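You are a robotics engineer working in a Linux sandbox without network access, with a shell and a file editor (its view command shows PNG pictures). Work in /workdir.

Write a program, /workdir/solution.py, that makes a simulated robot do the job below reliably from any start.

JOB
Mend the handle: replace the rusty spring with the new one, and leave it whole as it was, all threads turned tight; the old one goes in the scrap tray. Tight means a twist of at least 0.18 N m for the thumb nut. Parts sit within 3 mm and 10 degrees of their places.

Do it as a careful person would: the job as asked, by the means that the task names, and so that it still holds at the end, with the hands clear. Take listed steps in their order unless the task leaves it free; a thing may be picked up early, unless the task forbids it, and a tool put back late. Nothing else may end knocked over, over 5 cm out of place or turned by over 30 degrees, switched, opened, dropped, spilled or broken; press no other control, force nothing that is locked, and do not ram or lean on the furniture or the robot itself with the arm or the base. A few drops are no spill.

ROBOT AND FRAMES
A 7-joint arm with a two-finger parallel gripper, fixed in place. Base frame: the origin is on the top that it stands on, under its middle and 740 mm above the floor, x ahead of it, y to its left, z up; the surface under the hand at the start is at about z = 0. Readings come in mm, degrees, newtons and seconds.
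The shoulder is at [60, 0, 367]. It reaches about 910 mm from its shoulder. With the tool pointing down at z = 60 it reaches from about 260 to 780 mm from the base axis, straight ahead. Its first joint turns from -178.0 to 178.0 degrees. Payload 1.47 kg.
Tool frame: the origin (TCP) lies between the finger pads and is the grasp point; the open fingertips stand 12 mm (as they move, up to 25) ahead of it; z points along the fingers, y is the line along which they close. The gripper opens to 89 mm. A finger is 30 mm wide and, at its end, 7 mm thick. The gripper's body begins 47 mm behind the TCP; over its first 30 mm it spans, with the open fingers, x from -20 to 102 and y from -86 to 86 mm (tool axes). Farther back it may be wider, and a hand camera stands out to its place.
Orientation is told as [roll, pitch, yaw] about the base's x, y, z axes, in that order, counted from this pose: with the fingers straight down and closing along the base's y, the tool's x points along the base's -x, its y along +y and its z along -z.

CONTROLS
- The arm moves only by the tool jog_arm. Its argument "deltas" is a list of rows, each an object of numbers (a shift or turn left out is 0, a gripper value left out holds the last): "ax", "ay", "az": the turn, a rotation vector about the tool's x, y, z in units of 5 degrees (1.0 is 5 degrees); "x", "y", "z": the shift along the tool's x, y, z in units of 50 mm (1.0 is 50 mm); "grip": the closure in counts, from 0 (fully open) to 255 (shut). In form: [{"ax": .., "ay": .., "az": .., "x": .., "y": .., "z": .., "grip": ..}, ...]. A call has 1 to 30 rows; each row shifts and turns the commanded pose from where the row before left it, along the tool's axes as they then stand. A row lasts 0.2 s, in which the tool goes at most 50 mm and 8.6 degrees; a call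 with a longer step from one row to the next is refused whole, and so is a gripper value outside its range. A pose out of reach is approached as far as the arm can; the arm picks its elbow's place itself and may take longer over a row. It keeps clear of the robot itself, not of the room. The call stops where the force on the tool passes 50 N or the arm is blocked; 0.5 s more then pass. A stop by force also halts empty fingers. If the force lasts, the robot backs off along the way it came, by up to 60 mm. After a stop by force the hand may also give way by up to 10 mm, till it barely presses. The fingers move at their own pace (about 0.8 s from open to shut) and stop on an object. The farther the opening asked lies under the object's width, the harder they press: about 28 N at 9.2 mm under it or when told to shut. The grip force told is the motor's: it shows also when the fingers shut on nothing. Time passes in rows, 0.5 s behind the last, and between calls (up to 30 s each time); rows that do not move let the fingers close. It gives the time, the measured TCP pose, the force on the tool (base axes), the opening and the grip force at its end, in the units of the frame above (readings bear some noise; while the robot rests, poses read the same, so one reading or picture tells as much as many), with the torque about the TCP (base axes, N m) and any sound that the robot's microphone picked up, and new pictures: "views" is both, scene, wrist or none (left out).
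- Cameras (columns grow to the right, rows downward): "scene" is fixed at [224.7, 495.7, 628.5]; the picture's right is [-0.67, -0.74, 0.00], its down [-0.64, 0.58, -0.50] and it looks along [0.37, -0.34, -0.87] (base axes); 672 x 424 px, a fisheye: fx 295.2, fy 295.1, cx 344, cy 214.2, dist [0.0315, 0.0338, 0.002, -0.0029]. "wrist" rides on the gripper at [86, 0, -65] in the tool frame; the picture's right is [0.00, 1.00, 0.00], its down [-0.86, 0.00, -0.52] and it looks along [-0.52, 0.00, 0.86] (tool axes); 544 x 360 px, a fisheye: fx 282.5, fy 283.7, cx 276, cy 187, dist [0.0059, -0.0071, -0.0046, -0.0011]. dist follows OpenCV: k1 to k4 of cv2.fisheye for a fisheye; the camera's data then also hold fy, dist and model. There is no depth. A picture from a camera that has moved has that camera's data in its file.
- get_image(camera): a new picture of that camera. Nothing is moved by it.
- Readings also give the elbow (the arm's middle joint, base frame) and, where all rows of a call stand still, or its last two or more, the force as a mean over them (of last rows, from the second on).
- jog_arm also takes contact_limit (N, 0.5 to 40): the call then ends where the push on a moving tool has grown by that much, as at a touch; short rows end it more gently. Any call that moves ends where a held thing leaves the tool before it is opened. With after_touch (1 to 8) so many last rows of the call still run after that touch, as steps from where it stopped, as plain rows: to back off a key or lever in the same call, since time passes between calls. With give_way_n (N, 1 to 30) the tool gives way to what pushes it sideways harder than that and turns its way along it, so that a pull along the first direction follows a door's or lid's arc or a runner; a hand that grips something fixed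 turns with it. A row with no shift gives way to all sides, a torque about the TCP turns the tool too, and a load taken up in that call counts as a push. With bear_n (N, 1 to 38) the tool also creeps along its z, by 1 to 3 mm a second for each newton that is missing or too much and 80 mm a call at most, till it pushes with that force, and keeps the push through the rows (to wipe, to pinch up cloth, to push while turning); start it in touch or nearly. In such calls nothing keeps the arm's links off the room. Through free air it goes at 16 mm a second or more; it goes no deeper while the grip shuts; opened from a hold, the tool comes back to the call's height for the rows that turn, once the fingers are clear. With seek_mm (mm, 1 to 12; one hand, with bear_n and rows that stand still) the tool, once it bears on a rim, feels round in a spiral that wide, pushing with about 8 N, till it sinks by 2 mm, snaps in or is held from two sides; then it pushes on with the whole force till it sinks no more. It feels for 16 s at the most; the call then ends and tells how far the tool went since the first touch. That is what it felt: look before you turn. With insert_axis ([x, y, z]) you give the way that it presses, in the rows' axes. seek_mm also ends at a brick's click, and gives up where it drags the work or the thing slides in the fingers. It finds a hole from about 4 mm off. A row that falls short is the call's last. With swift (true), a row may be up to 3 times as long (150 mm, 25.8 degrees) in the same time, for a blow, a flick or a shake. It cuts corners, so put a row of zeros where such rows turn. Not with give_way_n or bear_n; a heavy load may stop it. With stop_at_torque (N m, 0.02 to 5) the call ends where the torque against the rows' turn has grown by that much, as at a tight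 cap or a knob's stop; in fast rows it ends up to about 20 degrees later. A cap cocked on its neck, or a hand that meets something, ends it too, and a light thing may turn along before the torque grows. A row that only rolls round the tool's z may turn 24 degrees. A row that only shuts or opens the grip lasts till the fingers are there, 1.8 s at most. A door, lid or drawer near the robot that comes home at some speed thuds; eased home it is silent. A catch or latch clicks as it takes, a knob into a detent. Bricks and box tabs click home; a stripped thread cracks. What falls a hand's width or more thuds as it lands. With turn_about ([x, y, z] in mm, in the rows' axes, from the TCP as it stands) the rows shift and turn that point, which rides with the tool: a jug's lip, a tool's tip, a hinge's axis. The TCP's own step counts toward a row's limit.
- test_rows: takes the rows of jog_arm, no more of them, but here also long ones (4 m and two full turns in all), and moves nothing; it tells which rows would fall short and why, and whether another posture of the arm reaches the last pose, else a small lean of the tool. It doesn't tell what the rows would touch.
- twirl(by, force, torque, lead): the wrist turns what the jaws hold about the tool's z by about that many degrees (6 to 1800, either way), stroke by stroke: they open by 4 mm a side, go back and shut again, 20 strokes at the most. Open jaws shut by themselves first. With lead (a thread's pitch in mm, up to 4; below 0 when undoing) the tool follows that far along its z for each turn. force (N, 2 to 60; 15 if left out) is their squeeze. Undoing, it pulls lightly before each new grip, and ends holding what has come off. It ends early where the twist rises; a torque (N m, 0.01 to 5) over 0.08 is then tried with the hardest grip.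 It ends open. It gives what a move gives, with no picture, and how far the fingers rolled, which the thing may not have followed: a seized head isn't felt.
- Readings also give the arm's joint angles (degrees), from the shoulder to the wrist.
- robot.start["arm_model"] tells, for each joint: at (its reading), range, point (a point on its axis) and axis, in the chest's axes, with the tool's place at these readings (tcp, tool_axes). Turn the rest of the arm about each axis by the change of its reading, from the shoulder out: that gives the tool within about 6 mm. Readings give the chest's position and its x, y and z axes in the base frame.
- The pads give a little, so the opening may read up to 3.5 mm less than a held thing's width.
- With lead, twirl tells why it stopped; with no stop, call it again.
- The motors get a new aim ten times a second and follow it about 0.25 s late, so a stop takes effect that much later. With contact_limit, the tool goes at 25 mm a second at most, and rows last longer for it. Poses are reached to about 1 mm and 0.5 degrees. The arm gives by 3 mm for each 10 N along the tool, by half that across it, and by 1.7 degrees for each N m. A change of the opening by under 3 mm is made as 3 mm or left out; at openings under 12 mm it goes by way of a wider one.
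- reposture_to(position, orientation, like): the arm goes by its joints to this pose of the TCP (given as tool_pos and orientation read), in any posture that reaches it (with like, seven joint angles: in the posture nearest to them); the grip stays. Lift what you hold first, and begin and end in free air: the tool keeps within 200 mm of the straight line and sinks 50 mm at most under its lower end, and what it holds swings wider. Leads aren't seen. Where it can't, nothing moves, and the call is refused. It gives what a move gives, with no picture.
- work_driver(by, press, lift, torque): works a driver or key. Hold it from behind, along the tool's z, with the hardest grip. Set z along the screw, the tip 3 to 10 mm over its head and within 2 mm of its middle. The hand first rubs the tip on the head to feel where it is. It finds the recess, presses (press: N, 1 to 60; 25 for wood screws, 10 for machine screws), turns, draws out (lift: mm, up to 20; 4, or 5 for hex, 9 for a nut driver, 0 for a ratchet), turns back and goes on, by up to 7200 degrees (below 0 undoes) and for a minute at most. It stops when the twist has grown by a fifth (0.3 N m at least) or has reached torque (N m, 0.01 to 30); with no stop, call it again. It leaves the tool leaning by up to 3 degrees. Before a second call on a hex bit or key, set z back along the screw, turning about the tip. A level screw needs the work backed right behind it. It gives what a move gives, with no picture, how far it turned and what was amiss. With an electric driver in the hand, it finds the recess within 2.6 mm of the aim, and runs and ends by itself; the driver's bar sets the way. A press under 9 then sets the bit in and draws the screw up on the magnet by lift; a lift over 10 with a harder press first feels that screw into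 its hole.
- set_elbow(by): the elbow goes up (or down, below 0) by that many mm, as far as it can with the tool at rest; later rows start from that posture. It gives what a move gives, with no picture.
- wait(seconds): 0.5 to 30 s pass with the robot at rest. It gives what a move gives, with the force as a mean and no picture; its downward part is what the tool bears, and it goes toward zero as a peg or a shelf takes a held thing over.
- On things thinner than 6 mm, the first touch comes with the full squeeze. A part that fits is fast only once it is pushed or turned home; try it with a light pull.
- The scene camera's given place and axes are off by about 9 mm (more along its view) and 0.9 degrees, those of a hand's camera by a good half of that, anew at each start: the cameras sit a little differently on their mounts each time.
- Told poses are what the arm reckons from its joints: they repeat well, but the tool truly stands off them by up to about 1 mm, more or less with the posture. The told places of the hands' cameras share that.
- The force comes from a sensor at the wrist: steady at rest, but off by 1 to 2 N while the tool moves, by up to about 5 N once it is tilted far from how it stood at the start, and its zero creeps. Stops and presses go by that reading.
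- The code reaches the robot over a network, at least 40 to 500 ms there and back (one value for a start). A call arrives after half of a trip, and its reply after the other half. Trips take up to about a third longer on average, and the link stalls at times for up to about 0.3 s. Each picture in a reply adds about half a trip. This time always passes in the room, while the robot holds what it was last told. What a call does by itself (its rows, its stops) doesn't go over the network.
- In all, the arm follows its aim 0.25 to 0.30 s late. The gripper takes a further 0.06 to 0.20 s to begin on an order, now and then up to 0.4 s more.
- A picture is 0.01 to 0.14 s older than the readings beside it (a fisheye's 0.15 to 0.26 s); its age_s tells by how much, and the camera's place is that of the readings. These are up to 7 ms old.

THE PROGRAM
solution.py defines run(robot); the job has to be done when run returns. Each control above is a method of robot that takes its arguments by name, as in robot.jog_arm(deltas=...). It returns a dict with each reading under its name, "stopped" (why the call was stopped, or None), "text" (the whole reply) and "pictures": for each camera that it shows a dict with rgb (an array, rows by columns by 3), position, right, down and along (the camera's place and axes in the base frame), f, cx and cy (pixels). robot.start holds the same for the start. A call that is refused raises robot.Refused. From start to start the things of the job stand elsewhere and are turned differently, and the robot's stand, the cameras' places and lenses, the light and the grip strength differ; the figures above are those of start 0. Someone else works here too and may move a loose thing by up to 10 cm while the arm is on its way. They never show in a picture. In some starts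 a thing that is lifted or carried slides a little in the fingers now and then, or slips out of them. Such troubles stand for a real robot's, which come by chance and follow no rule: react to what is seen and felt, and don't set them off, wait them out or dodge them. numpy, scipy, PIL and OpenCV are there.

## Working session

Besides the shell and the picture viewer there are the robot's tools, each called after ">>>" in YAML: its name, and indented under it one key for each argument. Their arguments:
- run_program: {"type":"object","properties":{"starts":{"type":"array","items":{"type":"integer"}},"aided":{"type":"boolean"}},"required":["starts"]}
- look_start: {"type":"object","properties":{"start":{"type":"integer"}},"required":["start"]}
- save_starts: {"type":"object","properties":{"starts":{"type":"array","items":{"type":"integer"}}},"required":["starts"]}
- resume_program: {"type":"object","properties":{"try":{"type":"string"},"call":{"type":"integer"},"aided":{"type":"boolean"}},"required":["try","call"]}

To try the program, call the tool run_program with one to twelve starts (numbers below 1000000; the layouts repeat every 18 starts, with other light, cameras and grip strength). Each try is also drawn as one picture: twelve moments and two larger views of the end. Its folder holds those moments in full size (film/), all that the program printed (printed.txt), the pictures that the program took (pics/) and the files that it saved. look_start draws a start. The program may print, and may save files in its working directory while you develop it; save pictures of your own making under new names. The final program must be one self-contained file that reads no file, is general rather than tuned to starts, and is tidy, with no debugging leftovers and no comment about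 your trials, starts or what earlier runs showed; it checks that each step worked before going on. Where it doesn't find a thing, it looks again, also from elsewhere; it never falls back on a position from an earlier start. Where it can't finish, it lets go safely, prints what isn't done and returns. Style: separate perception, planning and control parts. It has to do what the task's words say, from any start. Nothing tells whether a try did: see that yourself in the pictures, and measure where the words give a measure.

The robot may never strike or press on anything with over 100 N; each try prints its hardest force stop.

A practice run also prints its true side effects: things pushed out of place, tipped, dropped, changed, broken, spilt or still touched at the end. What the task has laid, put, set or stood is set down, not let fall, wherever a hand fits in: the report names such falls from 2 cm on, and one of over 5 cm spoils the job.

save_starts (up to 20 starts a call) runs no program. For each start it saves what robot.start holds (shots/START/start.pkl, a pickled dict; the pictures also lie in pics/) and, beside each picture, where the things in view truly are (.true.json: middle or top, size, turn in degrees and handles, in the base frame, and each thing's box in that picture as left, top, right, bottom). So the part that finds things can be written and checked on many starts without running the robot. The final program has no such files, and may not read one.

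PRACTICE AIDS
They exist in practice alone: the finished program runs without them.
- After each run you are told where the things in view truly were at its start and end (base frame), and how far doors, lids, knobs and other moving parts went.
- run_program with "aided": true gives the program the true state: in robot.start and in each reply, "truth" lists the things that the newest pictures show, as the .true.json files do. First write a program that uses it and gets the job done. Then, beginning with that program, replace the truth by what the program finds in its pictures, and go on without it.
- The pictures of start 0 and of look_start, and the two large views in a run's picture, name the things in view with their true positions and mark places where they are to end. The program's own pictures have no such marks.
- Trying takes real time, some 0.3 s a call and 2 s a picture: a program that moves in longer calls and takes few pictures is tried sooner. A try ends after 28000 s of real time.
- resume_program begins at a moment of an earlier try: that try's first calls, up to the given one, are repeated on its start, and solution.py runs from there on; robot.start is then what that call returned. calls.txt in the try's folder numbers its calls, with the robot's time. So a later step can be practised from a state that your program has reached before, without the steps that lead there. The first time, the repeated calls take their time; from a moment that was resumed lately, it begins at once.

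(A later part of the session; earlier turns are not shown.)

```bash
cd /workdir && cat src/b_perception.py
```

```text
# ====================================================================================== perception

WOOD_TINT = (0.16, 0.22)


def read_pixels(image, pixels):
    """Bilinear samples of an image at pixel positions of any shape; zero outside."""
    flat = np.asarray(pixels, np.float32).reshape(-1, 2)
    padded = np.zeros((-(-len(flat) // 1024), 1024, 2), np.float32)
    padded.reshape(-1, 2)[:len(flat)] = flat
    out = cv2.remap(image, padded, None, cv2.INTER_LINEAR)
    return out.reshape(-1, *image.shape[2:])[:len(flat)].reshape(pixels.shape[:-1] + image.shape[2:])


def level_grid(frame, xs, ys, z):
    x, y = np.meshgrid(xs, ys)
    return frame(np.stack([x, y, np.full(x.shape, float(z))], -1))


class View:
    """A wrist picture: its fisheye model, and what each pixel shows, judged against the table's wood."""

    def __init__(self, reply, mount):
        picture = reply['pictures']['wrist']
        u, _, vt = np.linalg.svd(np.array([picture['right'], picture['down'], picture['along']], float).T)
        self.hand = hand_frame(reply)
        self.told = Frame(self.hand(CAMERA_IN_HAND), u @ vt)
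        self.focal = np.array([picture['f'], picture['fy']])
        self.middle = np.array([picture['cx'], picture['cy']])
        self.dist = np.array(picture['dist'])
        self.mount(mount)
        self.valid = self._clear_of_fingers(picture['rgb'].shape[:2], reply['finger_gap'])
        self._classify(picture['rgb'])

    def mount(self, error):
        """Apply the camera's mounting error: a shift and a rotation vector in its own axes."""
        self.camera = self.told @ Frame(error[:3], Rotation.from_rotvec(np.radians(error[3:])).as_matrix())

    def _bend(self, t):
        k, t2 = self.dist.astype(t.dtype), t * t
        return t * (1 + t2 * (k[0] + t2 * (k[1] + t2 * (k[2] + t2 * k[3]))))

    def project(self, points):
        q = self.camera.local(points).astype(np.float32)
        r = np.hypot(q[..., 0], q[..., 1]) + 1e-6
        scale = self._bend(np.minimum(np.arctan2(r, q[..., 2]), 1.5)) / r
        return self.middle + self.focal * (q[..., :2] * scale[..., None])

    def on_level(self, pixels, z):
        q = (pixels - self.middle) / self.focal
        bent = np.linalg.norm(q, axis=-1, keepdims=True) + 1e-9
        t = bent.copy()
        for _ in range(5):
            t += bent - self._bend(t)
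        rays = np.concatenate([q * np.sin(t) / bent, np.cos(t)], -1) @ self.camera.rot.T
        return self.camera.pos - rays * ((self.camera.pos[2] - z) / rays[:, 2])[:, None]

    def _clear_of_fingers(self, shape, gap):
        mask = np.zeros(shape, np.uint8)
        cv2.circle(mask, (shape[1] // 2, shape[0] // 2), 290, 1, -1)
        mask[:2] = mask[-2:] = mask[:, :2] = mask[:, -2:] = 0
        tip = -finger_length(gap) - 2
        for side in (-1, 1):
            for section in (((0, tip), (13, tip), (0, 15), (18, 15)), ((0, 8), (30, 8), (0, 45), (60, 45))):
                corners = [(x, side * (gap / 2 + y), z) for x in (-15, 15) for y, z in section]
                outline = cv2.convexHull(np.round(self.project(self.hand(corners))).astype(np.int32))
                cv2.fillConvexPoly(mask, outline, 0)
        return mask.astype(np.float32)

    def _classify(self, rgb):
        log = np.log(cv2.GaussianBlur(rgb.astype(np.float32), (0, 0), 0.7) + 6)
        colour = np.dstack([log[..., 0] - log[..., 1], log[..., 1] - log[..., 2], log.mean(2)])
        samples = colour[::3, ::3][self.valid[::3, ::3] > 0]
        wood = np.array([*WOOD_TINT, np.median(samples[:, 2])], np.float32)
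        for _ in range(6):
            alike = samples[np.linalg.norm(samples[:, :2] - wood[:2], axis=1) < 0.1]
            if len(alike) > 200:
                wood = np.median(alike, 0)
        warm, yellow, light = np.moveaxis(colour - wood, -1, 0)
        self.light = np.ascontiguousarray(light)
        self.colour = np.dstack([warm, yellow, 0.4 * light])
        golden = np.exp(light) * (2 - np.exp(warm + WOOD_TINT[0]) - np.exp(-yellow - WOOD_TINT[1]))
        self.kinds = {name: np.clip(value, 0, 1) for name, value in dict(
            brass=np.maximum((yellow - np.abs(warm) - 0.1) / 0.2, (golden - 0.17) / 0.12),
            grey=(-warm - yellow - 0.07) / 0.17,
            red=(warm - np.maximum(yellow, 0) - 0.1) / 0.15).items()}
        self.kinds['wood'] = np.clip(1 - sum(self.kinds.values()), 0, 1) * np.clip((light + 1.1) / 0.3, 0, 1)
        self.kinds['rust'] = np.clip(np.minimum(warm - np.maximum(yellow, 0) - 0.08, yellow + 0.1) / 0.1, 0, 1)
        self.kinds['paper'] = self.kinds['grey'] * np.clip((light + 0.1) / 0.2, 0, 1)

    def sees(self, points, blockers=()):
        """1 where a point lies in the picture and behind none of the boxes, else 0."""
        seen = read_pixels(self.valid, self.project(points)) > 0.99
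        for b in blockers:
            start = b.frame.local(self.camera.pos)
            along = 1 / (b.frame.local(points) - start + 1e-6)
            t0, t1 = (-b.half - start) * along, (b.half - start) * along
            seen &= np.minimum(t0, t1).max(-1) > np.minimum(np.maximum(t0, t1).min(-1), 0.995)
        return seen.astype(np.float32)

    def kind(self, name, points):
        return read_pixels(self.kinds[name], self.project(points))


def match_table_grain(views, centre, reach):
    """Rows of (view, other view, pixel, other pixel, height) where two views show the same spot of the table."""
    axis, half = np.arange(-330.0, 330.0), 18
    grid = level_grid(Frame([centre[0], centre[1], 0]), axis, axis, 0)
    grains, usable = [], []
    for view in views:
        pixels = view.project(grid)
        light = read_pixels(view.light, pixels)
        grains.append(cv2.GaussianBlur(light, (0, 0), 1.2) - cv2.GaussianBlur(light, (0, 0), 6))
        wood = cv2.GaussianBlur(read_pixels(view.kinds['wood'] * view.valid, pixels), (0, 0), 4) > 0.55
        wood &= apart(grid, view.camera.pos) < 1.25 * view.camera.pos[2]
        usable.append(cv2.erode(wood.astype(np.uint8), np.ones((2 * half + 7,) * 2), borderValue=0))
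    matches = []
    for i, grain in enumerate(grains):
        spots = cv2.goodFeaturesToTrack(grain, 70, 0.01, half, mask=usable[i], blockSize=13)
        for x, y in [] if spots is None else spots.reshape(-1, 2).astype(int):
            wide = half + reach
            if min(x, y) < wide or max(x, y) >= len(axis) - wide:
                continue
            patch = grain[y - half:y + half + 1, x - half:x + half + 1]
            for j, other in enumerate(grains):
                if j != i and usable[j][y, x]:
                    shift = patch_shift(patch, other[y - wide:y + wide + 1, x - wide:x + wide + 1])
                    if shift is not None:
                        matches.append([i, j, *views[i].project(grid[y, x]),
                                        *views[j].project(grid[y, x] + [*shift, 0]), 0.0])
    return np.array(matches).reshape(-1, 7)


def patch_shift(patch, window):
    """Sub-pixel offset of a patch from the middle of a window, or None without a clear match."""
    fit = cv2.matchTemplate(window, patch, cv2.TM_CCOEFF_NORMED)
    _, best, _, (x, y) = cv2.minMaxLoc(fit)
    if best < 0.6 or min(x, y) == 0 or max(x, y) == len(fit) - 1:
        return None
    n = fit[y - 1:y + 2, x - 1:x + 2]
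    slope = np.array([n[1, 2] - n[1, 0], n[2, 1] - n[0, 1]]) / 2
    mixed = (n[2, 2] + n[0, 0] - n[0, 2] - n[2, 0]) / 4
    curve = np.array([[n[1, 2] + n[1, 0] - 2 * best, mixed], [mixed, n[2, 1] + n[0, 1] - 2 * best]])
    if np.linalg.eigvalsh(curve)[1] > -0.01:
        return None
    return np.array([x, y]) - len(fit) // 2 - np.linalg.solve(curve, slope)


def match_nuts(views, handle):
    """Rows like those of match_table_grain for the middles of the two nuts."""
    matches = []
    for nut in (handle @ seat for seat in NUT_SEATS):
        fits = [(i, fit_pose(NUT, [view], nut, (1.5, 1.5, 0, 0, 0, 0))) for i, view in enumerate(views)
                if view.sees(nut(NUT.rim[NUT.outer])).mean() > 0.75]
        pixels = [(i, views[i].project(fit.pose.pos)) for i, fit in fits if fit.score > 0.55]
        matches += [[i, j, *a, *b, nut.pos[2]] for (i, a), (j, b) in itertools.permutations(pixels, 2)]
    return np.array(matches).reshape(-1, 7)


def adjust_mount(views, matches, error, tolerance):
    """The mounting error that makes the views agree on the matches, and which matches then agree."""
    expected = np.array([8.0, 8.0, 8.0, 1.0, 1.0, 1.0])

    def misfit(trial):
        ends = np.zeros((2, len(matches), 3))
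        for i, view in enumerate(views):
            view.mount(trial)
            for k in (0, 1):
                rows = matches[:, k] == i
                ends[k, rows] = view.on_level(matches[rows, 2 + 2 * k:4 + 2 * k], matches[rows, 6])
        return np.r_[(ends[0] - ends[1])[:, :2].ravel(), trial / expected]

    error = least_squares(misfit, error, loss='cauchy', f_scale=tolerance, x_scale=expected).x
    return error, matches[np.linalg.norm(misfit(error)[:-6].reshape(-1, 2), axis=1) < 1.5]


def calibrate_mount(views, centre):
    """The mounting error by the table's grain, from coarse to fine, and the matches that bear it out."""
    error = np.zeros(6)
    for view in views:
        view.mount(error)
    for reach, tolerances in ((26, (4, 1)), (5, (0.7,)), (3, (0.7,))):
        matches = match_table_grain(views, centre, reach)
        for tolerance in tolerances:
            error, agreeing = adjust_mount(views, matches, error, tolerance)
    return error, agreeing


def peaks(score, spacing, count, floor):
    """Indices of the highest local maxima of a map."""
    cells = np.argwhere((score == ndimage.maximum_filter(score, spacing)) & (score > floor))
    return [tuple(c) for c in sorted(cells, key=lambda c: -score[tuple(c)])[:count]]


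def shape_response(part, share, seen, cell, yaw=0.0):
    """For each cell of a top view: share of the part's colour inside its outline less that around it."""
    n = int((part.radius + 8) / cell)
    axis = np.arange(-n, n + 1) * cell
    distance = part.hull(level_grid(Frame(rot=turned(-yaw)), axis, axis, 0))
    means = []
    for zone in (distance < -0.5, (distance > 2) & (distance < 7)):
        kernel = zone.astype(np.float32) / zone.sum()
        total, weight = (cv2.filter2D(m, -1, kernel, borderType=cv2.BORDER_CONSTANT) for m in (share * seen, seen))
        means.append(total / np.maximum(weight, 0.6))
    return means[0] - means[1]


def spot_handle(view):
    """A rough handle frame from the two nuts, the tab and the jig around them, or None."""
    cell, top = 2.0, NUT_SEATS[0].pos[2] + NUT.height / 2
    axis = np.arange(-450, 450, cell)
    grid = level_grid(Frame([*view.hand.pos[:2], 0]), axis, axis, top - 4)
    response = shape_response(NUT, view.kind('brass', grid), view.sees(grid), cell)
    nuts = [(grid[c], response[c]) for c in peaks(response, 11, 25, 0.35)]
    clues = (('brass', [(x, y, 89) for x in (-3, 0, 3) for y in (27, 31, 34)]),
             ('grey', [(x, y, 58) for x in (-80, -70, 70, 80) for y in (-10, 0, 10)]),
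             ('wood', [(x, y, 0) for x in range(-140, 141, 40) for y in (-120, -80)]))
    best, found = 0.0, None
    for (a, score_a), (b, score_b) in itertools.permutations(nuts, 2):
        if abs(apart(a, b) - apart(NUT_SEATS[0].pos, NUT_SEATS[1].pos)) > 8:
            continue
        handle = handle_between(a, b)
        shares = []
        for name, points in clues:
            seen = view.sees(handle(points))
            shares.append((view.kind(name, handle(points)) * seen).sum() / max(seen.sum(), 3))
        score = min(score_a, score_b) * np.prod(shares)
        if min(shares) > 0.4 and score > best:
            best, found = score, handle
    return found


def outline_evidence(part, view, positions, rotations, band, blockers):
    """How well a picture bears out the part's outline in each of many poses.

    The picture is compared `band` mm to either side of the edges that the camera would see: those
    of the near face (edge-on, only its skyline), of the far face, and the flanks of a round part. Returns the summed evidence,
    the number of edge points in sight, and the number there would be with nothing in the way.
    """
    count, k = len(positions), len(part.rim)
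    eye = np.einsum('nji,nj->ni', rotations, view.camera.pos - positions)[:, None]
    face = np.sign(eye[..., 2:]) * UP
    facing = np.sum(part.normals * (eye - part.rim), -1) > 0
    deep, along = part.height > 6, np.cross(UP, part.normals)
    face_on = np.clip((np.abs(unit(eye)[..., 2]) - 0.35) / 0.25, 0, 1) if deep else 1.0
    wall = part.height + (part.wall - part.height) * np.asarray(face_on)[..., None]
    near, far = part.rim + face * part.height / 2, part.rim + face * (part.height / 2 - wall)
    skyline = ~facing & (part.outer | (not deep))
    groups = [(near, along, part.normals + 0.2 * face, np.maximum(skyline, face_on * deep), skyline),
              (far, along, part.normals - 0.2 * face, facing & (part.outer | (not deep)), facing)]
    if part.round:
        flank = unit(np.cross(UP, eye)) * np.tile([1, -1], 6)[:, None]
        levels = np.repeat(np.linspace(-0.4, 0.4, 6), 2)[:, None] * part.height * UP
        shown = np.broadcast_to((np.abs(unit(eye)[..., 2]) < 0.85) * (2 - face_on), (count, 12))
        groups.append((flank * part.radius + levels, UP, flank, shown, shown > 0))
    points, along, outward, used, against_ground = (
        np.concatenate([np.broadcast_to(g[i], g[0].shape[:3 if i < 3 else 2]) for g in groups], 1) for i in range(5))
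    across = unit(np.cross(along, points - eye))
    across *= band * np.sign(np.sum(across * outward, -1, keepdims=True))
    to_base = rotations.transpose(0, 2, 1)
    inside, outside = (view.project(p @ to_base + positions[:, None]) for p in (points - across, points + across))
    step = read_pixels(view.colour, inside) - read_pixels(view.colour, outside)
    contrast = np.linalg.norm(step, axis=-1)
    own = read_pixels(view.kinds[part.colour], inside)
    evidence = contrast / (contrast + 0.15) * (0.4 + 0.6 * own)
    evidence += 0.3 * against_ground * (own - read_pixels(view.kinds[part.colour], outside))
    if part.round:
        bore = np.flatnonzero(~part.outer)
        evidence[:, bore] = 1.3 * own[:, bore] * step[:, bore, 2] / (np.abs(step[:, bore, 2]) + 0.15)
    weight = used * view.sees(points[0] @ to_base[0] + positions[0], blockers)
    return (evidence * weight).sum(1), weight.sum(1), used.sum(1)


Sighting = namedtuple('Sighting', 'pose score')


def fit_pose(part, views, guess, spread, blockers=(), rounds=10):
    """Refine a pose by the cross-entropy method.

    spread is the doubt about the guess: along x, y, z and about x, y, z; zero holds a value fixed.
    """
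    random, spread = np.random.default_rng(0), np.array(spread, float)

    def judge(steps, band):
        moves = steps * spread
        rotations = Rotation.from_rotvec(np.radians(moves[:, 3:])).as_matrix() @ guess.rot
        positions = guess.pos + moves[:, :3]
        evidence, seen, possible = np.sum(
            [outline_evidence(part, v, positions, rotations, band, blockers) for v in views], 0)
        return evidence / np.maximum(seen, 0.4 * possible), positions, rotations

    mean, scatter = np.zeros(6), np.eye(6)
    finest = min(np.linalg.norm(v.camera.pos - guess.pos) / v.focal[0] for v in views) * 1.3
    for _ in range(rounds):
        steps = np.vstack([mean, random.multivariate_normal(mean, scatter, 110)])
        band = np.clip(0.6 * np.max(np.sqrt(np.diag(scatter)[:3]) * spread[:3]), finest, 1.5 if part is NEW_SPRING else 3)
        score = judge(steps, band)[0] - 0.004 * np.sum(steps ** 2 * (spread > 0), 1)
        best = steps[np.argsort(-score)[:14]]
        scatter = 0.3 * scatter + 0.7 * np.cov(best.T)
        mean = best.mean(0)
    score, positions, rotations = judge(mean[None], max(finest, 0.9))
    return Sighting(Frame(positions[0], rotations[0]), float(score[0]))


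def top_view(views, grid, share, blockers=()):
    """share(view) at each point of a grid, averaged over the views that see it, and where any does."""
    total, weight = np.zeros((2,) + grid.shape[:-1], np.float32)
    for view in views:
        seen = view.sees(grid, blockers)
        total += seen * share(view)
        weight += seen
    return total / np.maximum(weight, 1), np.minimum(weight, 1)


def part_guesses(part, views, supports, blockers, allowed):
    """Rough poses at which the views show something like the part lying on one of the supports."""
    cell, guesses = (3.0 if part is TRAY else 1.5), []
    shiny = part is NEW_SPRING
    yaws = [0] if part.round else np.arange(0, 360 / len(part.turns), 15)

    def share(view):
        colour = view.kind(part.colour, grid)
        if not shiny:
            return colour
        wire = cv2.morphologyEx(read_pixels(view.light, view.project(grid)), cv2.MORPH_TOPHAT, np.ones((5, 5)))
        return colour * np.clip(wire / 0.4, 0, 1)

    for support in supports:
        xs, ys = (np.arange(-h - part.radius - 10, h + part.radius + 10, cell) for h in support.half[:2])
        grid = level_grid(support.frame, xs, ys, support.half[2] + part.stand + part.height / 2 - 1)
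        shares, seen = top_view(views, grid, share, blockers)
        responses = np.array([shape_response(part, shares, seen, cell, yaw) for yaw in yaws])
        best = responses.max(0) * allowed(grid)
        for c in peaks(best, 11, 6, 0.08 if shiny else 0.25):
            yaw = support.frame.yaw + yaws[responses[:, c[0], c[1]].argmax()]
            guesses.append((best[c], Frame(grid[c] - UP * (part.height / 2 - 1), turned(yaw))))
    return [pose for _, pose in sorted(guesses, key=lambda g: -g[0])[:6]]


def fit_any_pose(part, views, guess, blockers):
    """The best fit near a guess, be the part level, leaning or, if it is round, on its side."""
    level, spin = guess.levelled(), 0 if part.round else 7
    starts = [(guess, (3, 3, 3, 6, 6, 7)), (level, (4, 4, 4, 8, 8, spin))]
    leans = [turned(yaw, 25) @ turned(-yaw) for yaw in range(0, 360, 90)]
    starts += [(Frame(guess.pos, lean @ level.rot), (3, 3, 3, 10, 10, spin)) for lean in leans]
    if part.round:
        starts += [(Frame(guess.pos + 3 * UP, turned(yaw, 90)), (3, 3, 3, 6, 6, 15)) for yaw in range(0, 180, 30)]
    rough = max((fit_pose(part, views, pose, spread, blockers, 6) for pose, spread in starts), key=lambda s: s.score)
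    return fit_pose(part, views, rough.pose, (1.5, 1.5, 1.5, 5, 5, 5), blockers)


def resting_pose(part, pose, expected):
    """Tidy a fitted pose by the ways in which the part can lie, and settle which end of it is up."""
    if not part.round:
        turn = min(part.turns, key=lambda t: abs(wrap(pose.yaw + t - expected.yaw)))
        rot = (turned(pose.yaw) if pose.tilt < 5 else pose.rot) @ turned(turn)
    else:
        axis = pose.rot[:, 2] * np.sign(pose.rot[2, 2])
        if axis[2] < 0.5 and axis @ expected.rot[:, 2] < 0:
            axis = -axis
        tilt = np.degrees(np.arccos(np.clip(axis[2], -1, 1)))
        tilt = next((stable for stable in (0, 90) if abs(tilt - stable) < 11), tilt)
        hub_up = tilt == 0 and part.hub and pose.pos[2] < part.stand - part.hub / 2
        rot = turned(bearing(axis), 180 if hub_up else tilt)
    on_table = abs(pose.pos[2] - part.rest(rot)) < 2.5
    return Frame(pose.pos, rot).at_height(part.rest(rot) if on_table else pose.pos[2])


def measure_handle(views, rough):
    """The handle frame from its two nuts, or None where the views don't bear them out."""
    nuts = [fit_pose(NUT, views, rough @ seat, (5, 5, 1.5, 0, 0, 0), rounds=14) for seat in NUT_SEATS]
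    a, b = (nut.pose.pos for nut in nuts)
    if min(nut.score for nut in nuts) < 0.5 or abs(apart(a, b) - apart(*(s.pos for s in NUT_SEATS))) > 3:
        return None
    return handle_between(a, b)


TableMap = namedtuple('TableMap', 'axis room leaflet_foot')


def map_table(views, handle):
    """In the handle frame: each spot's distance to anything but bare table, and for each x the y
    at which a standing leaflet begins."""
    cell = 4.0
    axis = np.arange(-400, 401, cell)
    grid, jig = level_grid(handle, axis, axis, 0), fixture_boxes(handle)
    wood, seen = top_view(views, grid, lambda v: v.kind('wood', grid), jig)
    paper, _ = top_view(views, grid, lambda v: v.kind('paper', grid), jig)
    room = ndimage.distance_transform_edt((cv2.medianBlur(wood, 3) > 0.6) & (seen > 0)) * cell
    sheet = ndimage.binary_opening((wood < 0.3) & (cv2.blur(paper, (5, 5)) > 0.3) & (axis[:, None] > 50), np.ones((9, 9)))
    foot = np.where(sheet.any(0), axis[sheet.argmax(0)] - cell, 2000.0)
    return TableMap(axis, room, ndimage.minimum_filter1d(foot, 19))
```

```bash
cd /workdir && cat src/c_planning.py
```

```text
# ======================================================================================== planning

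TRAVEL_HEIGHTS = (150, 190, 240, 320)
HOVER = 45.0
LEAN_RANGE = (-28.0, 58.0)
LEAFLET_SLOPE, LEAFLET_HEIGHT = 1.9, 270.0
ROBOT_COLUMN = box(Frame(), -40, 160, -100, 100, 0, 450)
ROBOT_PLINTH = box(Frame(), -180, 180, -175, 175, 0, 55)


class Item:
    """One loose thing: its part, its seat if it has one, and its pose (None while it is lost or held)."""

    def __init__(self, part, seat=None, pose=None):
        self.part, self.seat, self.pose, self.last_pose = part, seat, pose, pose

    def lose(self, last_pose=None):
        self.pose, self.last_pose = None, last_pose or self.pose or self.last_pose

    def at(self, place, distance=4.0):
        return self.pose is not None and np.linalg.norm(self.pose.pos - place.pos) < distance and self.pose.tilt < 12

    def stands_on_table(self):
        return self.pose is not None and self.pose.tilt < 1 and abs(self.pose.pos[2] - self.part.stand) < 1


class Site:
    """What is known to stand on the table. bumps are hand poses in which the fingers met something unseen."""

    def __init__(self, handle, table):
        self.handle, self.table = handle, table
        self.fixture = fixture_boxes(handle)
        beside_robot = [(x, y, 0) for x in range(-120, 151, 30) for y in (-150, 150)]
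        self.robot = [ROBOT_COLUMN] + [ROBOT_PLINTH] * bool(np.mean(self.room(beside_robot) > 20) < 0.15)
        self.nuts = [Item(NUT, handle @ seat, handle @ seat) for seat in NUT_SEATS]
        self.bridge = Item(BRIDGE, handle @ BRIDGE_SEAT, handle @ BRIDGE_SEAT)
        self.tongue = Item(TONGUE, handle @ TONGUE_SEAT, handle @ TONGUE_SEAT)
        self.old_spring = Item(OLD_SPRING, handle @ SPRING_SEAT, handle @ SPRING_SEAT)
        self.new_spring = Item(NEW_SPRING, handle @ SPRING_SEAT)
        self.tray = Item(TRAY)
        self.bumps = []
        self.items = [*self.nuts, self.bridge, self.tongue, self.old_spring, self.new_spring, self.tray]

    def others(self, *without):
        return [item for item in self.items if item.pose is not None and item not in without]

    def boxes(self, *without):
        boxes = [*self.fixture, *self.robot]
        for item in self.others(*without):
            if item is self.tray:
                base, (x, y) = item.pose.at_height(0), TRAY.rim.max(0)[:2]
                boxes += [box(base, -x, x, -y, y, 0, TRAY_FLOOR)]
                boxes += [box(base, -x, x, at - 2, at + 2, 0, TRAY.height) for at in (2 - y, y - 2)]
                boxes += [box(base, at - 2, at + 2, -y, y, 0, TRAY.height) for at in (2 - x, x - 2)]
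            else:
                boxes.append(part_box(item.part, item.pose))
        return boxes

    def blockers(self):
        """The bulky boxes that can hide something."""
        return [b for b in self.fixture if b.frame.pos[2] > 20 and b.half.max() > 15]

    def supports(self):
        """The level faces on which a loose part can lie."""
        return [box(self.handle, -330, 330, -330, 230, -1, 0), box(self.handle, -104, 104, -41, 41, 0, 8),
                box(self.handle, -88, 88, -22, 22, 55, 61), box(self.handle, -51, 51, -18, 38, 85, 94)]

    def room(self, points):
        """Distance to the nearest spot that the survey did not show as bare table."""
        cells = np.clip(np.searchsorted(self.table.axis, self.handle.local(points)[..., :2]), 0, len(self.table.axis) - 1)
        return self.table.room[cells[..., 1], cells[..., 0]]

    def before_leaflet(self, points):
        p = self.handle.local(points)
        face = np.interp(p[..., 0], self.table.axis, self.table.leaflet_foot) + p[..., 2] / LEAFLET_SLOPE
        return np.maximum(0.88 * (face - p[..., 1]), p[..., 2] - LEAFLET_HEIGHT)

    def clearance(self, hands, shape, *without):
        """Least distance from the hand to anything else, for each of several hand poses.

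        Heights are known better than places, so a gap above something counts four times.
        """
        points = np.array([hand(shape[:, :3]) for hand in hands])
        radii, middle = shape[:, 3], points.mean((0, 1))
        least = np.minimum(4 * (points[..., 2] - radii), self.before_leaflet(points) - radii)
        extent = apart(points, middle).max() + radii.max() + 30
        for b in self.boxes(*without):
            if apart(b.frame.pos, middle) < extent + np.hypot(*b.half[:2]):
                p = b.frame.local(points)
                beside = np.linalg.norm(np.maximum(np.abs(p[..., :2]) - b.half[:2], 0), axis=-1)
                least = np.minimum(least, np.maximum(beside - radii, 4 * (p[..., 2] - b.half[2] - radii)))
        return least.min(1)

    def fits(self, part, pose):
        """Whether a part could lie like this without cutting into the jig."""
        rim = pose(part.rim[part.outer])
        inside = np.any([(np.abs(b.frame.local(rim)) < b.half - [2, 2, 0]).all(1) for b in self.fixture], 0)
        return inside.mean() < 0.12

    def in_tray(self, pose):
        return self.tray.pose is not None and TRAY.hull(self.tray.pose.local(pose.pos)) < -5 and pose.pos[2] < 22

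    def work_yaw(self):
        """Of the two headings along the handle, the one that keeps the camera away from the robot."""
        return min((self.handle.yaw, self.handle.yaw + 180), key=lambda yaw: abs(wrap(yaw - easy_yaw(self.handle.pos))))


def hand_shape(gap, closed=None):
    """Spheres (x, y, z, radius) in the hand frame that cover the hand while it shuts from gap to closed."""
    spheres = []
    for opening, side, x in itertools.product({gap, closed or gap}, (-1, 1), (-15, -5, 5, 15)):
        tip = -finger_length(opening)
        section = ((0, tip), (7, tip), (12, tip + 5), (15, tip + 20), (0, 0), (28, 12), (38, 30), (42, 47), (0, 47))
        spheres += [(x, side * (opening / 2 + y), z, 0) for y, z in section]
    spheres += [(0, y, 68, 21) for y in (-50, -25, 0, 25, 50)] + [(x, 0, 68, 20) for x in (-30, -58, -86)]
    spheres += [(0, y, z, 42) for y in (-26, 26) for z in (115, 165)] + [(35, 0, 132, 34)]
    spheres += [(0, 0, z, 62) for z in (215, 275)]
    return np.array(spheres, float)


def easy_yaw(pos):
    """The heading at which the last joint is in the middle of its range: the camera points outward."""
    return float(bearing(pos - SHOULDER)) + 180


def strain(hand):
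    """Near 0 for an easy arm posture, over 2 for an awkward one, infinite for one to keep out of."""
    upper_arm, forearm, forearm_offset = 297.7, 351.2, 12.8
    flange, down = hand([0, 0, 247]) - SHOULDER, -hand.rot[:, 2]
    outward = compass(bearing(flange))
    wrist = flange - 76 * unit(outward - down * (outward @ down))
    span, twist = np.linalg.norm(wrist), abs(wrap(hand.yaw - easy_yaw(hand.pos)))
    if twist > 160 or not 140 < span < 635:
        return np.inf
    corner = np.arccos((forearm ** 2 + span ** 2 - upper_arm ** 2) / (2 * forearm * span))
    bend = np.degrees(np.arcsin(wrist[2] / span) - corner - np.arctan2(down[2], down @ outward)) - forearm_offset
    sideways = abs(np.cross(outward, down)[2])
    return (twist / 130) ** 4 + max(0, 230 - span) / 40 + max(0, span - 560) / 30 + max(0, 15 - bend) / 15 + sideways


def backed_off(hand, distance=HOVER):
    return hand @ Frame(distance * UP)


def within_reach(pos, nearest):
    """The same point, moved toward or away from the robot until the hand can stand over it with ease."""
    radius = apart(pos, SHOULDER)
    return pos + compass(bearing(pos - SHOULDER)) * (np.clip(radius, nearest, 660) - radius)


def search_poses(start):
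    """High poses, fanning out from where the arm stands, that between them show all the table in reach."""
    for turn in (0, 35, -35, 70, -70, 105, -105, 140, -140):
        azimuth = bearing(start.pos - SHOULDER) + turn
        if abs(azimuth) < 125:
            for pitch in (24, 4):
                yield Frame(SHOULDER + 340 * compass(azimuth), turned(azimuth + 180, pitch)).at_height(420)


def survey_poses(handle):
    """Looks at the handle and the table around it from all sides."""
    for turn, shift, height in ((0, 0, 260), (-70, 0, 205), (-135, 0, 205), (-35, 110, 225),
                                (35, -110, 225), (70, 0, 205), (135, 0, 205)):
        pos = within_reach(handle([shift, 0, height]), 300)
        yield Frame(pos, turned(easy_yaw(pos) + turn))


def handle_poses(handle, yaw, turns, height):
    return [Frame(handle.pos, turned(yaw + turn)).at_height(height) for turn in turns]


def close_poses(site, pos):
    """Three looks down at a spot, from the side on which the jig hides least of it."""
    local = site.handle.local(pos)
    toward_jig = site.handle([np.clip(local[0], -75, 75), 0, 0]) - pos
    above = within_reach(np.array([pos[0], pos[1], TRAVEL_HEIGHTS[0]]), 250)
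    middle = np.clip(wrap(bearing(toward_jig) - easy_yaw(above)), -95, 95) if 8 < np.hypot(*toward_jig[:2]) < 80 else 0
    for turn in (-55, 0, 55):
        hands = [Frame(above, turned(easy_yaw(above) + middle + turn)).at_height(z) for z in TRAVEL_HEIGHTS]
        yield next((h for h, gap in zip(hands, site.clearance(hands, hand_shape(89))) if gap > 15), hands[-1])


def route(site, start, goal, shape):
    """Waypoints from start to goal: straight if that is clear, else up, across and down."""
    def clear(a, b):
        first, last = a.angles, b.angles
        for hand, angles in ((a, first), (b, last)):
            angles[0] = easy_yaw(hand.pos) + wrap(angles[0] - easy_yaw(hand.pos))
        hands = [Frame(a.pos + t * (b.pos - a.pos), turned(*(first + t * (last - first)))) for t in np.linspace(0, 1, 14)]
        return site.clearance(hands, shape).min() > 12

    if clear(start, goal):
        return [goal]
    for height in TRAVEL_HEIGHTS:
        up, over = (hand.at_height(max(height, hand.pos[2])) for hand in (start, goal))
        if clear(up, over):
            break
    return [hand for hand, end in ((up, start), (over, goal)) if hand.pos[2] > end.pos[2] + 2] + [goal]


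Grasp = namedtuple('Grasp', 'hand width gap')


def grip_frame(part, grip):
    """The hand in the part's frame."""
    return Frame([grip.x, grip.y, finger_length(grip.width) - part.depth], turned(grip.turn))


def usual_grip(part):
    return grip_frame(part, part.grips[0])


def held_squarely(part, held):
    """Whether a part lies in the hand much as in the usual grip."""
    off = held.pos - usual_grip(part).inverse().pos
    askew = 0 if part.round else abs(wrap(2 * held.yaw)) / 2
    return held.tilt < 6 and askew < 10 and abs(off[0]) < 3 and abs(off[2]) < 3


def seated_hand(site, part, seat, held):
    """The hand pose that has a part, held at `held` in the hand frame, lie in its seat."""
    if part.round:
        rot = turned(site.work_yaw())
        return Frame(seat.pos - rot @ held.pos, rot)
    return seat @ held.inverse()


def hand_for_seat(site, item):
    """The easiest hand pose that grips an item in its seat."""
    holds = [(usual_grip(item.part) @ Frame(rot=turned(turn))).inverse() for turn in (0, 180)]
    return min((seated_hand(site, item.part, item.seat, held) for held in holds), key=strain)


def best_rest(part, held_rot):
    """The hand's lean that sets a held round part down as near to upright as it can, and how it then lies.

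    A quarter turn is all that the hand can give at a time, so the part may come to lie on its
    side (90 or -90) or upside down (180).
    """
    in_hand = np.degrees(np.arctan2(held_rot[0, 2], held_rot[2, 2]))
    uprights, tips_at = ((0,), 12) if part.hub else ((0, 180), 22)
    for lie in (*uprights, 90, -90, 180):
        lean = wrap(lie - in_hand)
        if abs(lean - np.clip(lean, *LEAN_RANGE)) < tips_at:
            break
    return float(np.clip(lean, *LEAN_RANGE)), 0 if lie in uprights else lie


def flat_grasps(site, item):
    """(cost, hand pose, width) for each way to grip a plate; it costs to stray from the usual grip."""
    for (rank, grip), turn in itertools.product(enumerate(item.part.grips), (0, 180)):
        hand = grip_frame(item.part, grip) @ Frame(rot=turned(turn))
        at_seat = strain(seated_hand(site, item.part, item.seat, hand.inverse()))
        yield (5 + rank / 4 if rank else min(at_seat, 5)), item.pose @ hand, grip.width


def round_grasps(item):
    """The same for a round part. It costs most to take it so that it can't be set down upright."""
    part, pose, length = item.part, item.pose, finger_length(item.part.width)
    for spin in range(0, 360, 15):
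        across = pose.rot @ compass(spin)
        if abs(across[2]) > 0.5:
            continue
        up = unit(UP - across * across[2])
        upright = np.column_stack([np.cross(across, up), across, up])
        along_axis = np.degrees(np.arctan2(*(pose.rot[:, 2] @ upright)[::2]))
        for lean in {0, -12, 12, -25, 25, LEAN_RANGE[1], round(along_axis) * (abs(along_axis) < 28)}:
            rot = upright @ turned(0, lean)
            held_rot = rot.T @ pose.rot
            cost = abs(best_rest(part, held_rot)[1]) / 15
            if lean == LEAN_RANGE[1]:
                yield cost + 3, Frame(pose.pos + rot @ [-12, 0, length - 2.5], rot), part.width
                continue
            askew = np.degrees(np.arccos(min(1, abs(held_rot[2, 2]))))
            for x, higher in itertools.product((0, -9, 9), (0, 2.5, 6)):
                odd = askew > 5 or x or higher > 4
                hand = Frame(pose.pos + rot @ [x, 0, length - part.depth + higher], rot)
                yield cost + bool(odd) + abs(lean) / 25 + abs(x) / 20 + higher / 6, hand, part.width


def much_alike(hand, other):
    """Whether two hand poses have the fingertips in nearly the same places."""
    tips = np.array([[0, -20, -24], [0, 20, -24]])
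    return min(apart(hand(tips), other(tips[::order])).max() for order in (1, -1)) < 12


def plan_grasp(site, item, *without):
    """The easiest grasp that keeps clear of everything else, or None."""
    part, best, least = item.part, None, np.inf
    options = [(cost, strain(hand), hand, width) for cost, hand, width in
               (round_grasps(item) if part.round else flat_grasps(site, item))]
    options = sorted(((cost + awkward, hand, width) for cost, awkward, hand, width in options if awkward < 7),
                     key=lambda option: option[0])
    size = 60 if part.round else 1
    for spare, first in itertools.product((16, 9), range(0, len(options), size)):
        batch = options[first:first + size]
        lowest, _, width = batch[0]
        if lowest > least:
            continue
        sweeps = [backed_off(hand, d) for _, hand, _ in batch for d in (0 if part.round else 3.5, 20, HOVER)]
        gaps = site.clearance(sweeps, hand_shape(width + spare, width), item, *without).reshape(-1, 3).min(1)
        for (cost, hand, _), gap in zip(batch, gaps):
            cost += (spare < 16) + max(0, 9 - gap) / 3 + 4 * sum(much_alike(hand, bump) for bump in site.bumps)
            if gap > 2 and cost < least:
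                best, least = Grasp(hand, width, width + spare), cost
    return best


def shifts_into_open(site, item):
    """Level shifts along which an item can slide, those that end farthest from anything first."""
    body = item.pose(np.vstack([item.part.corners, item.part.rim]))
    boxes = [b for b in site.boxes(item) if b.frame.pos[2] + b.half[2] > body[:, 2].min() + 3]
    rated = []
    for distance, angle in itertools.product((25, 60), range(0, 360, 30)):
        shift = distance * compass(site.handle.yaw + angle)
        path = body + np.linspace(0.2, 1, 5)[:, None, None] * shift
        beyond = np.array([np.abs(b.frame.local(path)) - b.half for b in boxes])
        leaflet = site.before_leaflet(path[-1]).min()
        if beyond.max(-1).min() > -2 and leaflet > 0:
            spare = min(beyond[:, -1, :, :2].max(-1).min(), leaflet / 2, 45)
            rated.append((spare + min(site.room(item.pose.pos + shift), 40) / 5, shift))
    return [shift for _, shift in sorted(rated, key=lambda r: -r[0])]


def drag_holds(item):
    """(cost, spot, hand pose) for each way to set a corner of the shut fingers on top of an item."""
    corners = item.pose(item.part.corners)
    top = corners[corners[:, 2] > corners[:, 2].max() - 1.5]
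    middle, edge = top.mean(0), top[::-(-len(top) // 8)]
    spots = [middle, *(edge + 5 * unit(middle - edge))]
    leans = [(6, 0), (22, 0), (40, 0), (6, 18), (6, -18), (6, 35), (6, -35)]
    for spot, yaw, (pitch, roll), side in itertools.product(spots, range(0, 360, 30), leans, (1, -1)):
        rot = turned(yaw, side * pitch, roll)
        hand = Frame(spot - rot @ [15 * side, -7 * np.sign(roll), -finger_length(0)], rot)
        yield strain(hand) + hand.tilt / 40 + 2 * apart(spot, middle) / item.part.radius, spot, hand


def plan_drag(site, item):
    """A hand pose that bears on an item and the shift that draws it into the open, or None."""
    def gaps(holds, shifts):
        sweeps = [backed_off(hand, d).shifted(s) for _, _, hand in holds for s in shifts for d in (0, 20, HOVER)]
        return site.clearance(sweeps, hand_shape(0), item).reshape(len(holds), -1).min(1) if holds else []

    holds = sorted((hold for hold in drag_holds(item) if hold[0] < 8), key=lambda hold: hold[0])
    holds = [hold for hold, gap in zip(holds, gaps(holds, [np.zeros(3)])) if gap > 2][:80]
    for shift in shifts_into_open(site, item)[:10]:
        options = [(cost + max(0, 9 - gap) / 2 + unit(shift) @ (spot - item.pose.pos) / item.part.radius, hand)
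                   for (cost, spot, hand), gap in zip(holds, gaps(holds, [0 * shift, shift / 2, shift])) if gap > 2]
        if options:
            return min(options, key=lambda option: option[0])[1], shift
    return None


def way_out(site, item):
    """The least level shift that takes a part out from under anything that overhangs it."""
    part, pos = item.part, item.pose.pos
    over = [b for b in site.boxes(item) if b.frame.pos[2] - b.half[2] > pos[2] + part.height / 2]
    for distance, angle in itertools.product(range(0, 30, 3), range(0, 360, 45)):
        shift = distance * compass(site.handle.yaw + angle)
        rim = item.pose(part.rim[part.outer]) + shift
        if all((np.abs(b.frame.local(rim))[:, :2] - b.half[:2]).max(1).min() > 4 for b in over):
            return shift
    return np.zeros(3)


def plan_set_down(site, part, held, gap, spots, height, *without):
    """The hand pose that sets a held part down at the best of several (spot, cost) pairs, or None.

    A part that won't come to stand upright is left with room for the leaning grip that turns it on.
    """
    lean, lie = best_rest(part, held.rot) if part.round else (0.0, 0)
    yaw = site.work_yaw() if part.round else seated_hand(site, part, site.handle, held).yaw
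    options = []
    for (spot, cost), turn in itertools.product(spots, (0, 45, -45, 90, -90, 135, -135, 180)):
        stretch = np.interp(apart(spot, SHOULDER), [670, 720], [0, 9]) * part.round
        outward = bearing(spot - SHOULDER)
        rot = turned(outward, -stretch) @ turned(yaw + turn - outward, lean)
        level = rot if part.round else rot @ turned(held.yaw) @ held.rot.T
        middle = np.array([spot[0], spot[1], height + part.rest(level @ held.rot)])
        hands = [Frame(middle - level @ held.pos, level)]
        if lie and not height:
            hands.append(backed_off(Frame(middle + 14 * UP, turned(yaw + turn + 180 * (lie < 0), LEAN_RANGE[1])), 15))
        options.append((cost + sum(map(strain, hands)) + abs(turn) / 90, hands))
    shape = hand_shape(gap + 20)
    for cost, hands in sorted(options, key=lambda option: option[0]):
        sweeps = [backed_off(hand, d).shifted(8 * UP) for hand in hands for d in (4, 20, HOVER)]
        if cost < np.inf and site.clearance(sweeps, shape, *without).min() > 12:
            return hands[0]
    return None


def probing_offsets(step):
    """Level offsets on a six-sided net, from the middle outward."""
    rings = ((1, range(0, 360, 60)), (1.73, range(30, 360, 60)), (2, range(0, 360, 60)))
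    return [np.zeros(3)] * 2 + [step * radius * compass(angle) for radius, angles in rings for angle in angles]


def free_spots(site, part, avoid):
    """(spot, cost) for spots of bare table with room for the part and the fingers; near and roomy is cheap."""
    axis = np.arange(-300, 301, 20.0)
    spots = level_grid(site.handle, axis, axis, 0).reshape(-1, 3)
    spare = np.min([site.room(spots)] + [item.part.hull(item.pose.levelled().local(spots))
                                         for item in site.others()], 0) - part.radius
    free = spare > 30
    for b in [*site.fixture, *site.robot]:
        free &= (np.abs(b.frame.local(spots))[:, :2] - b.half[:2]).max(1) > part.radius + 35
    for spot in avoid:
        free &= apart(spots, spot) > 80
    costs = apart(spots, site.handle.pos) / 100 + (site.handle.local(spots)[:, 1] > 0) + np.maximum(55 - spare, 0) / 40
    return list(zip(spots[free], costs[free]))
```

```bash
cd /workdir && cat src/d_control.py
```

```text
# ========================================================================================= control

LOWEST_ELBOW = 400.0


class Trouble(Exception):
    """A step went wrong in a way that another try may mend."""


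class Dropped(Trouble):
    """The held part has left the fingers."""


class NotFound(Trouble):
    """A search has shown no sign of a thing."""


class Cramped(Trouble):
    """The arm's posture kept it from reaching a pose."""


class Arm:
    """Moves the hand to poses in the base frame by way of the robot's relative rows."""

    def __init__(self, robot):
        self.robot = robot
        self._adopt(robot.start)

    @property
    def hand(self):
        return hand_frame(self.reply)

    @property
    def aim(self):
        return Frame(self.aim_pos, turned(*self.aim_angles))

    @property
    def gap(self):
        return self.reply['finger_gap']

    def _adopt(self, reply):
        """After the robot has moved by itself, go on from the pose that it reports."""
        self.reply = reply
        self.aim_pos, self.aim_angles = self.hand.pos, self.hand.angles
        unwound = easy_yaw(self.aim_pos) - reply['joint angles'][6]
        self.aim_angles[0] = unwound + wrap(self.aim_angles[0] - unwound)

    def _call(self, control, **arguments):
        self.reply = control(**arguments)
        if self.reply['stopped']:
            self._adopt(self.reply)
            if 'left the tool' in self.reply['stopped']:
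                raise Dropped('the part slipped out of the fingers')
        return self.reply['stopped']

    def _rows(self, pos, angles, step):
        count = max(1, int(np.ceil(max(np.linalg.norm(pos - self.aim_pos) / step, np.abs(angles - self.aim_angles).sum() / 8))))
        tools = [turned(*a) @ TOOL_FROM_HAND for a in np.linspace(self.aim_angles, angles, count + 1)]
        rows = []
        for before, after in zip(tools, tools[1:]):
            shift = (pos - self.aim_pos) @ before / count / 50
            turn = np.degrees(Rotation.from_matrix(before.T @ after).as_rotvec()) / 5
            rows.append(dict(zip(('x', 'y', 'z', 'ax', 'ay', 'az'), map(float, (*shift, *turn)))))
        return rows

    def move(self, goal, step=35.0, touch=None):
        """Go straight to goal, `step` mm a row. With touch (N), stop at a contact and return True."""
        angles = goal.angles
        about = self.aim_angles[0] if abs(wrap(angles[0] - self.aim_angles[0])) < 6 else easy_yaw(goal.pos)
        angles[0] = about + wrap(angles[0] - about)
        rows, guard = self._rows(goal.pos, angles, step), dict(contact_limit=touch) if touch else {}
        for first in range(0, len(rows), 30):
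            stopped = self._call(self.robot.jog_arm, deltas=rows[first:first + 30], **guard)
            if stopped and touch:
                return True
            if stopped:
                raise Trouble(f'the arm was stopped: {stopped}')
        off, askew = self.hand.pos - goal.pos, wrap(self.hand.angles - angles)
        if np.linalg.norm(off) > 6 or np.abs(askew).max() > 4:
            self._adopt(self.reply)
            raise Cramped('the arm did not reach its pose')
        self.aim_pos, self.aim_angles = goal.pos + 0.6 * off, angles + 0.6 * askew
        if not touch and self.reply['elbow'][2] < LOWEST_ELBOW:
            self._call(self.robot.set_elbow, by=150)
        return False

    def settle(self, goal):
        """Go to goal and work off what the joints leave of the way."""
        for _ in range(3):
            self.move(goal)
            if apart(self.hand.pos, goal.pos) < 0.45 and np.abs(wrap(self.hand.angles - goal.angles)).max() < 0.4:
                break

    def feel_down(self, goal, early=0.0):
        """Go gently to goal, expecting a touch no more than `early` mm before it. Returns how far short it ended."""
        def short():
            return float((self.hand.pos - goal.pos) @ goal.rot[:, 2])

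        if short() > early + 8:
            self.move(backed_off(goal, early + 6), step=5, touch=6)
        for limit in (3, 5):
            if not self.move(goal, step=2, touch=limit) or short() < early + 1:
                break
        return short()

    def rise(self, distance, step=8.0):
        self.move(backed_off(self.aim, distance), step)

    def relax(self):
        """Get high above the table, by whichever way is open, and into an easy posture."""
        azimuth = float(bearing(self.hand.pos - SHOULDER))
        free = Frame(SHOULDER + 400 * compass(azimuth), turned(azimuth + 180)).at_height(380)
        for _ in range(3):
            for waypoint in (self.aim.at_height(free.pos[2]), Frame(free.pos, self.aim.rot)):
                with contextlib.suppress(Cramped):
                    self.move(waypoint, 25, touch=20)
            if self.hand.pos[2] > 330:
                self._adopt(self.robot.reposture_to(position=free.pos.tolist(), orientation=[0, 0, float(free.yaw)],
                                                    like=[azimuth, 0, 0, 110, 0, 70, 0]))
                return

    def grip(self, gap):
        counts = int(np.clip(round((88.9 - gap) / 0.349), 0, 255))
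        self._call(self.robot.jog_arm, deltas=[dict(grip=counts), {}, {}])

    def seek(self, width):
        """Bear down and feel round for the hole."""
        self._call(self.robot.jog_arm, deltas=[{}] * 10, bear_n=6, seek_mm=width)
        self._adopt(self.reply)

    def twirl(self, **arguments):
        """Returns how far the fingers rolled and why they stopped."""
        stopped = self._call(self.robot.twirl, **arguments)
        self._adopt(self.reply)
        return abs(self.reply.get('fingers rolled') or 0.0), stopped or ''

    def picture(self):
        self._call(self.robot.jog_arm, deltas=[{}], views='wrist')
        return self.reply
```

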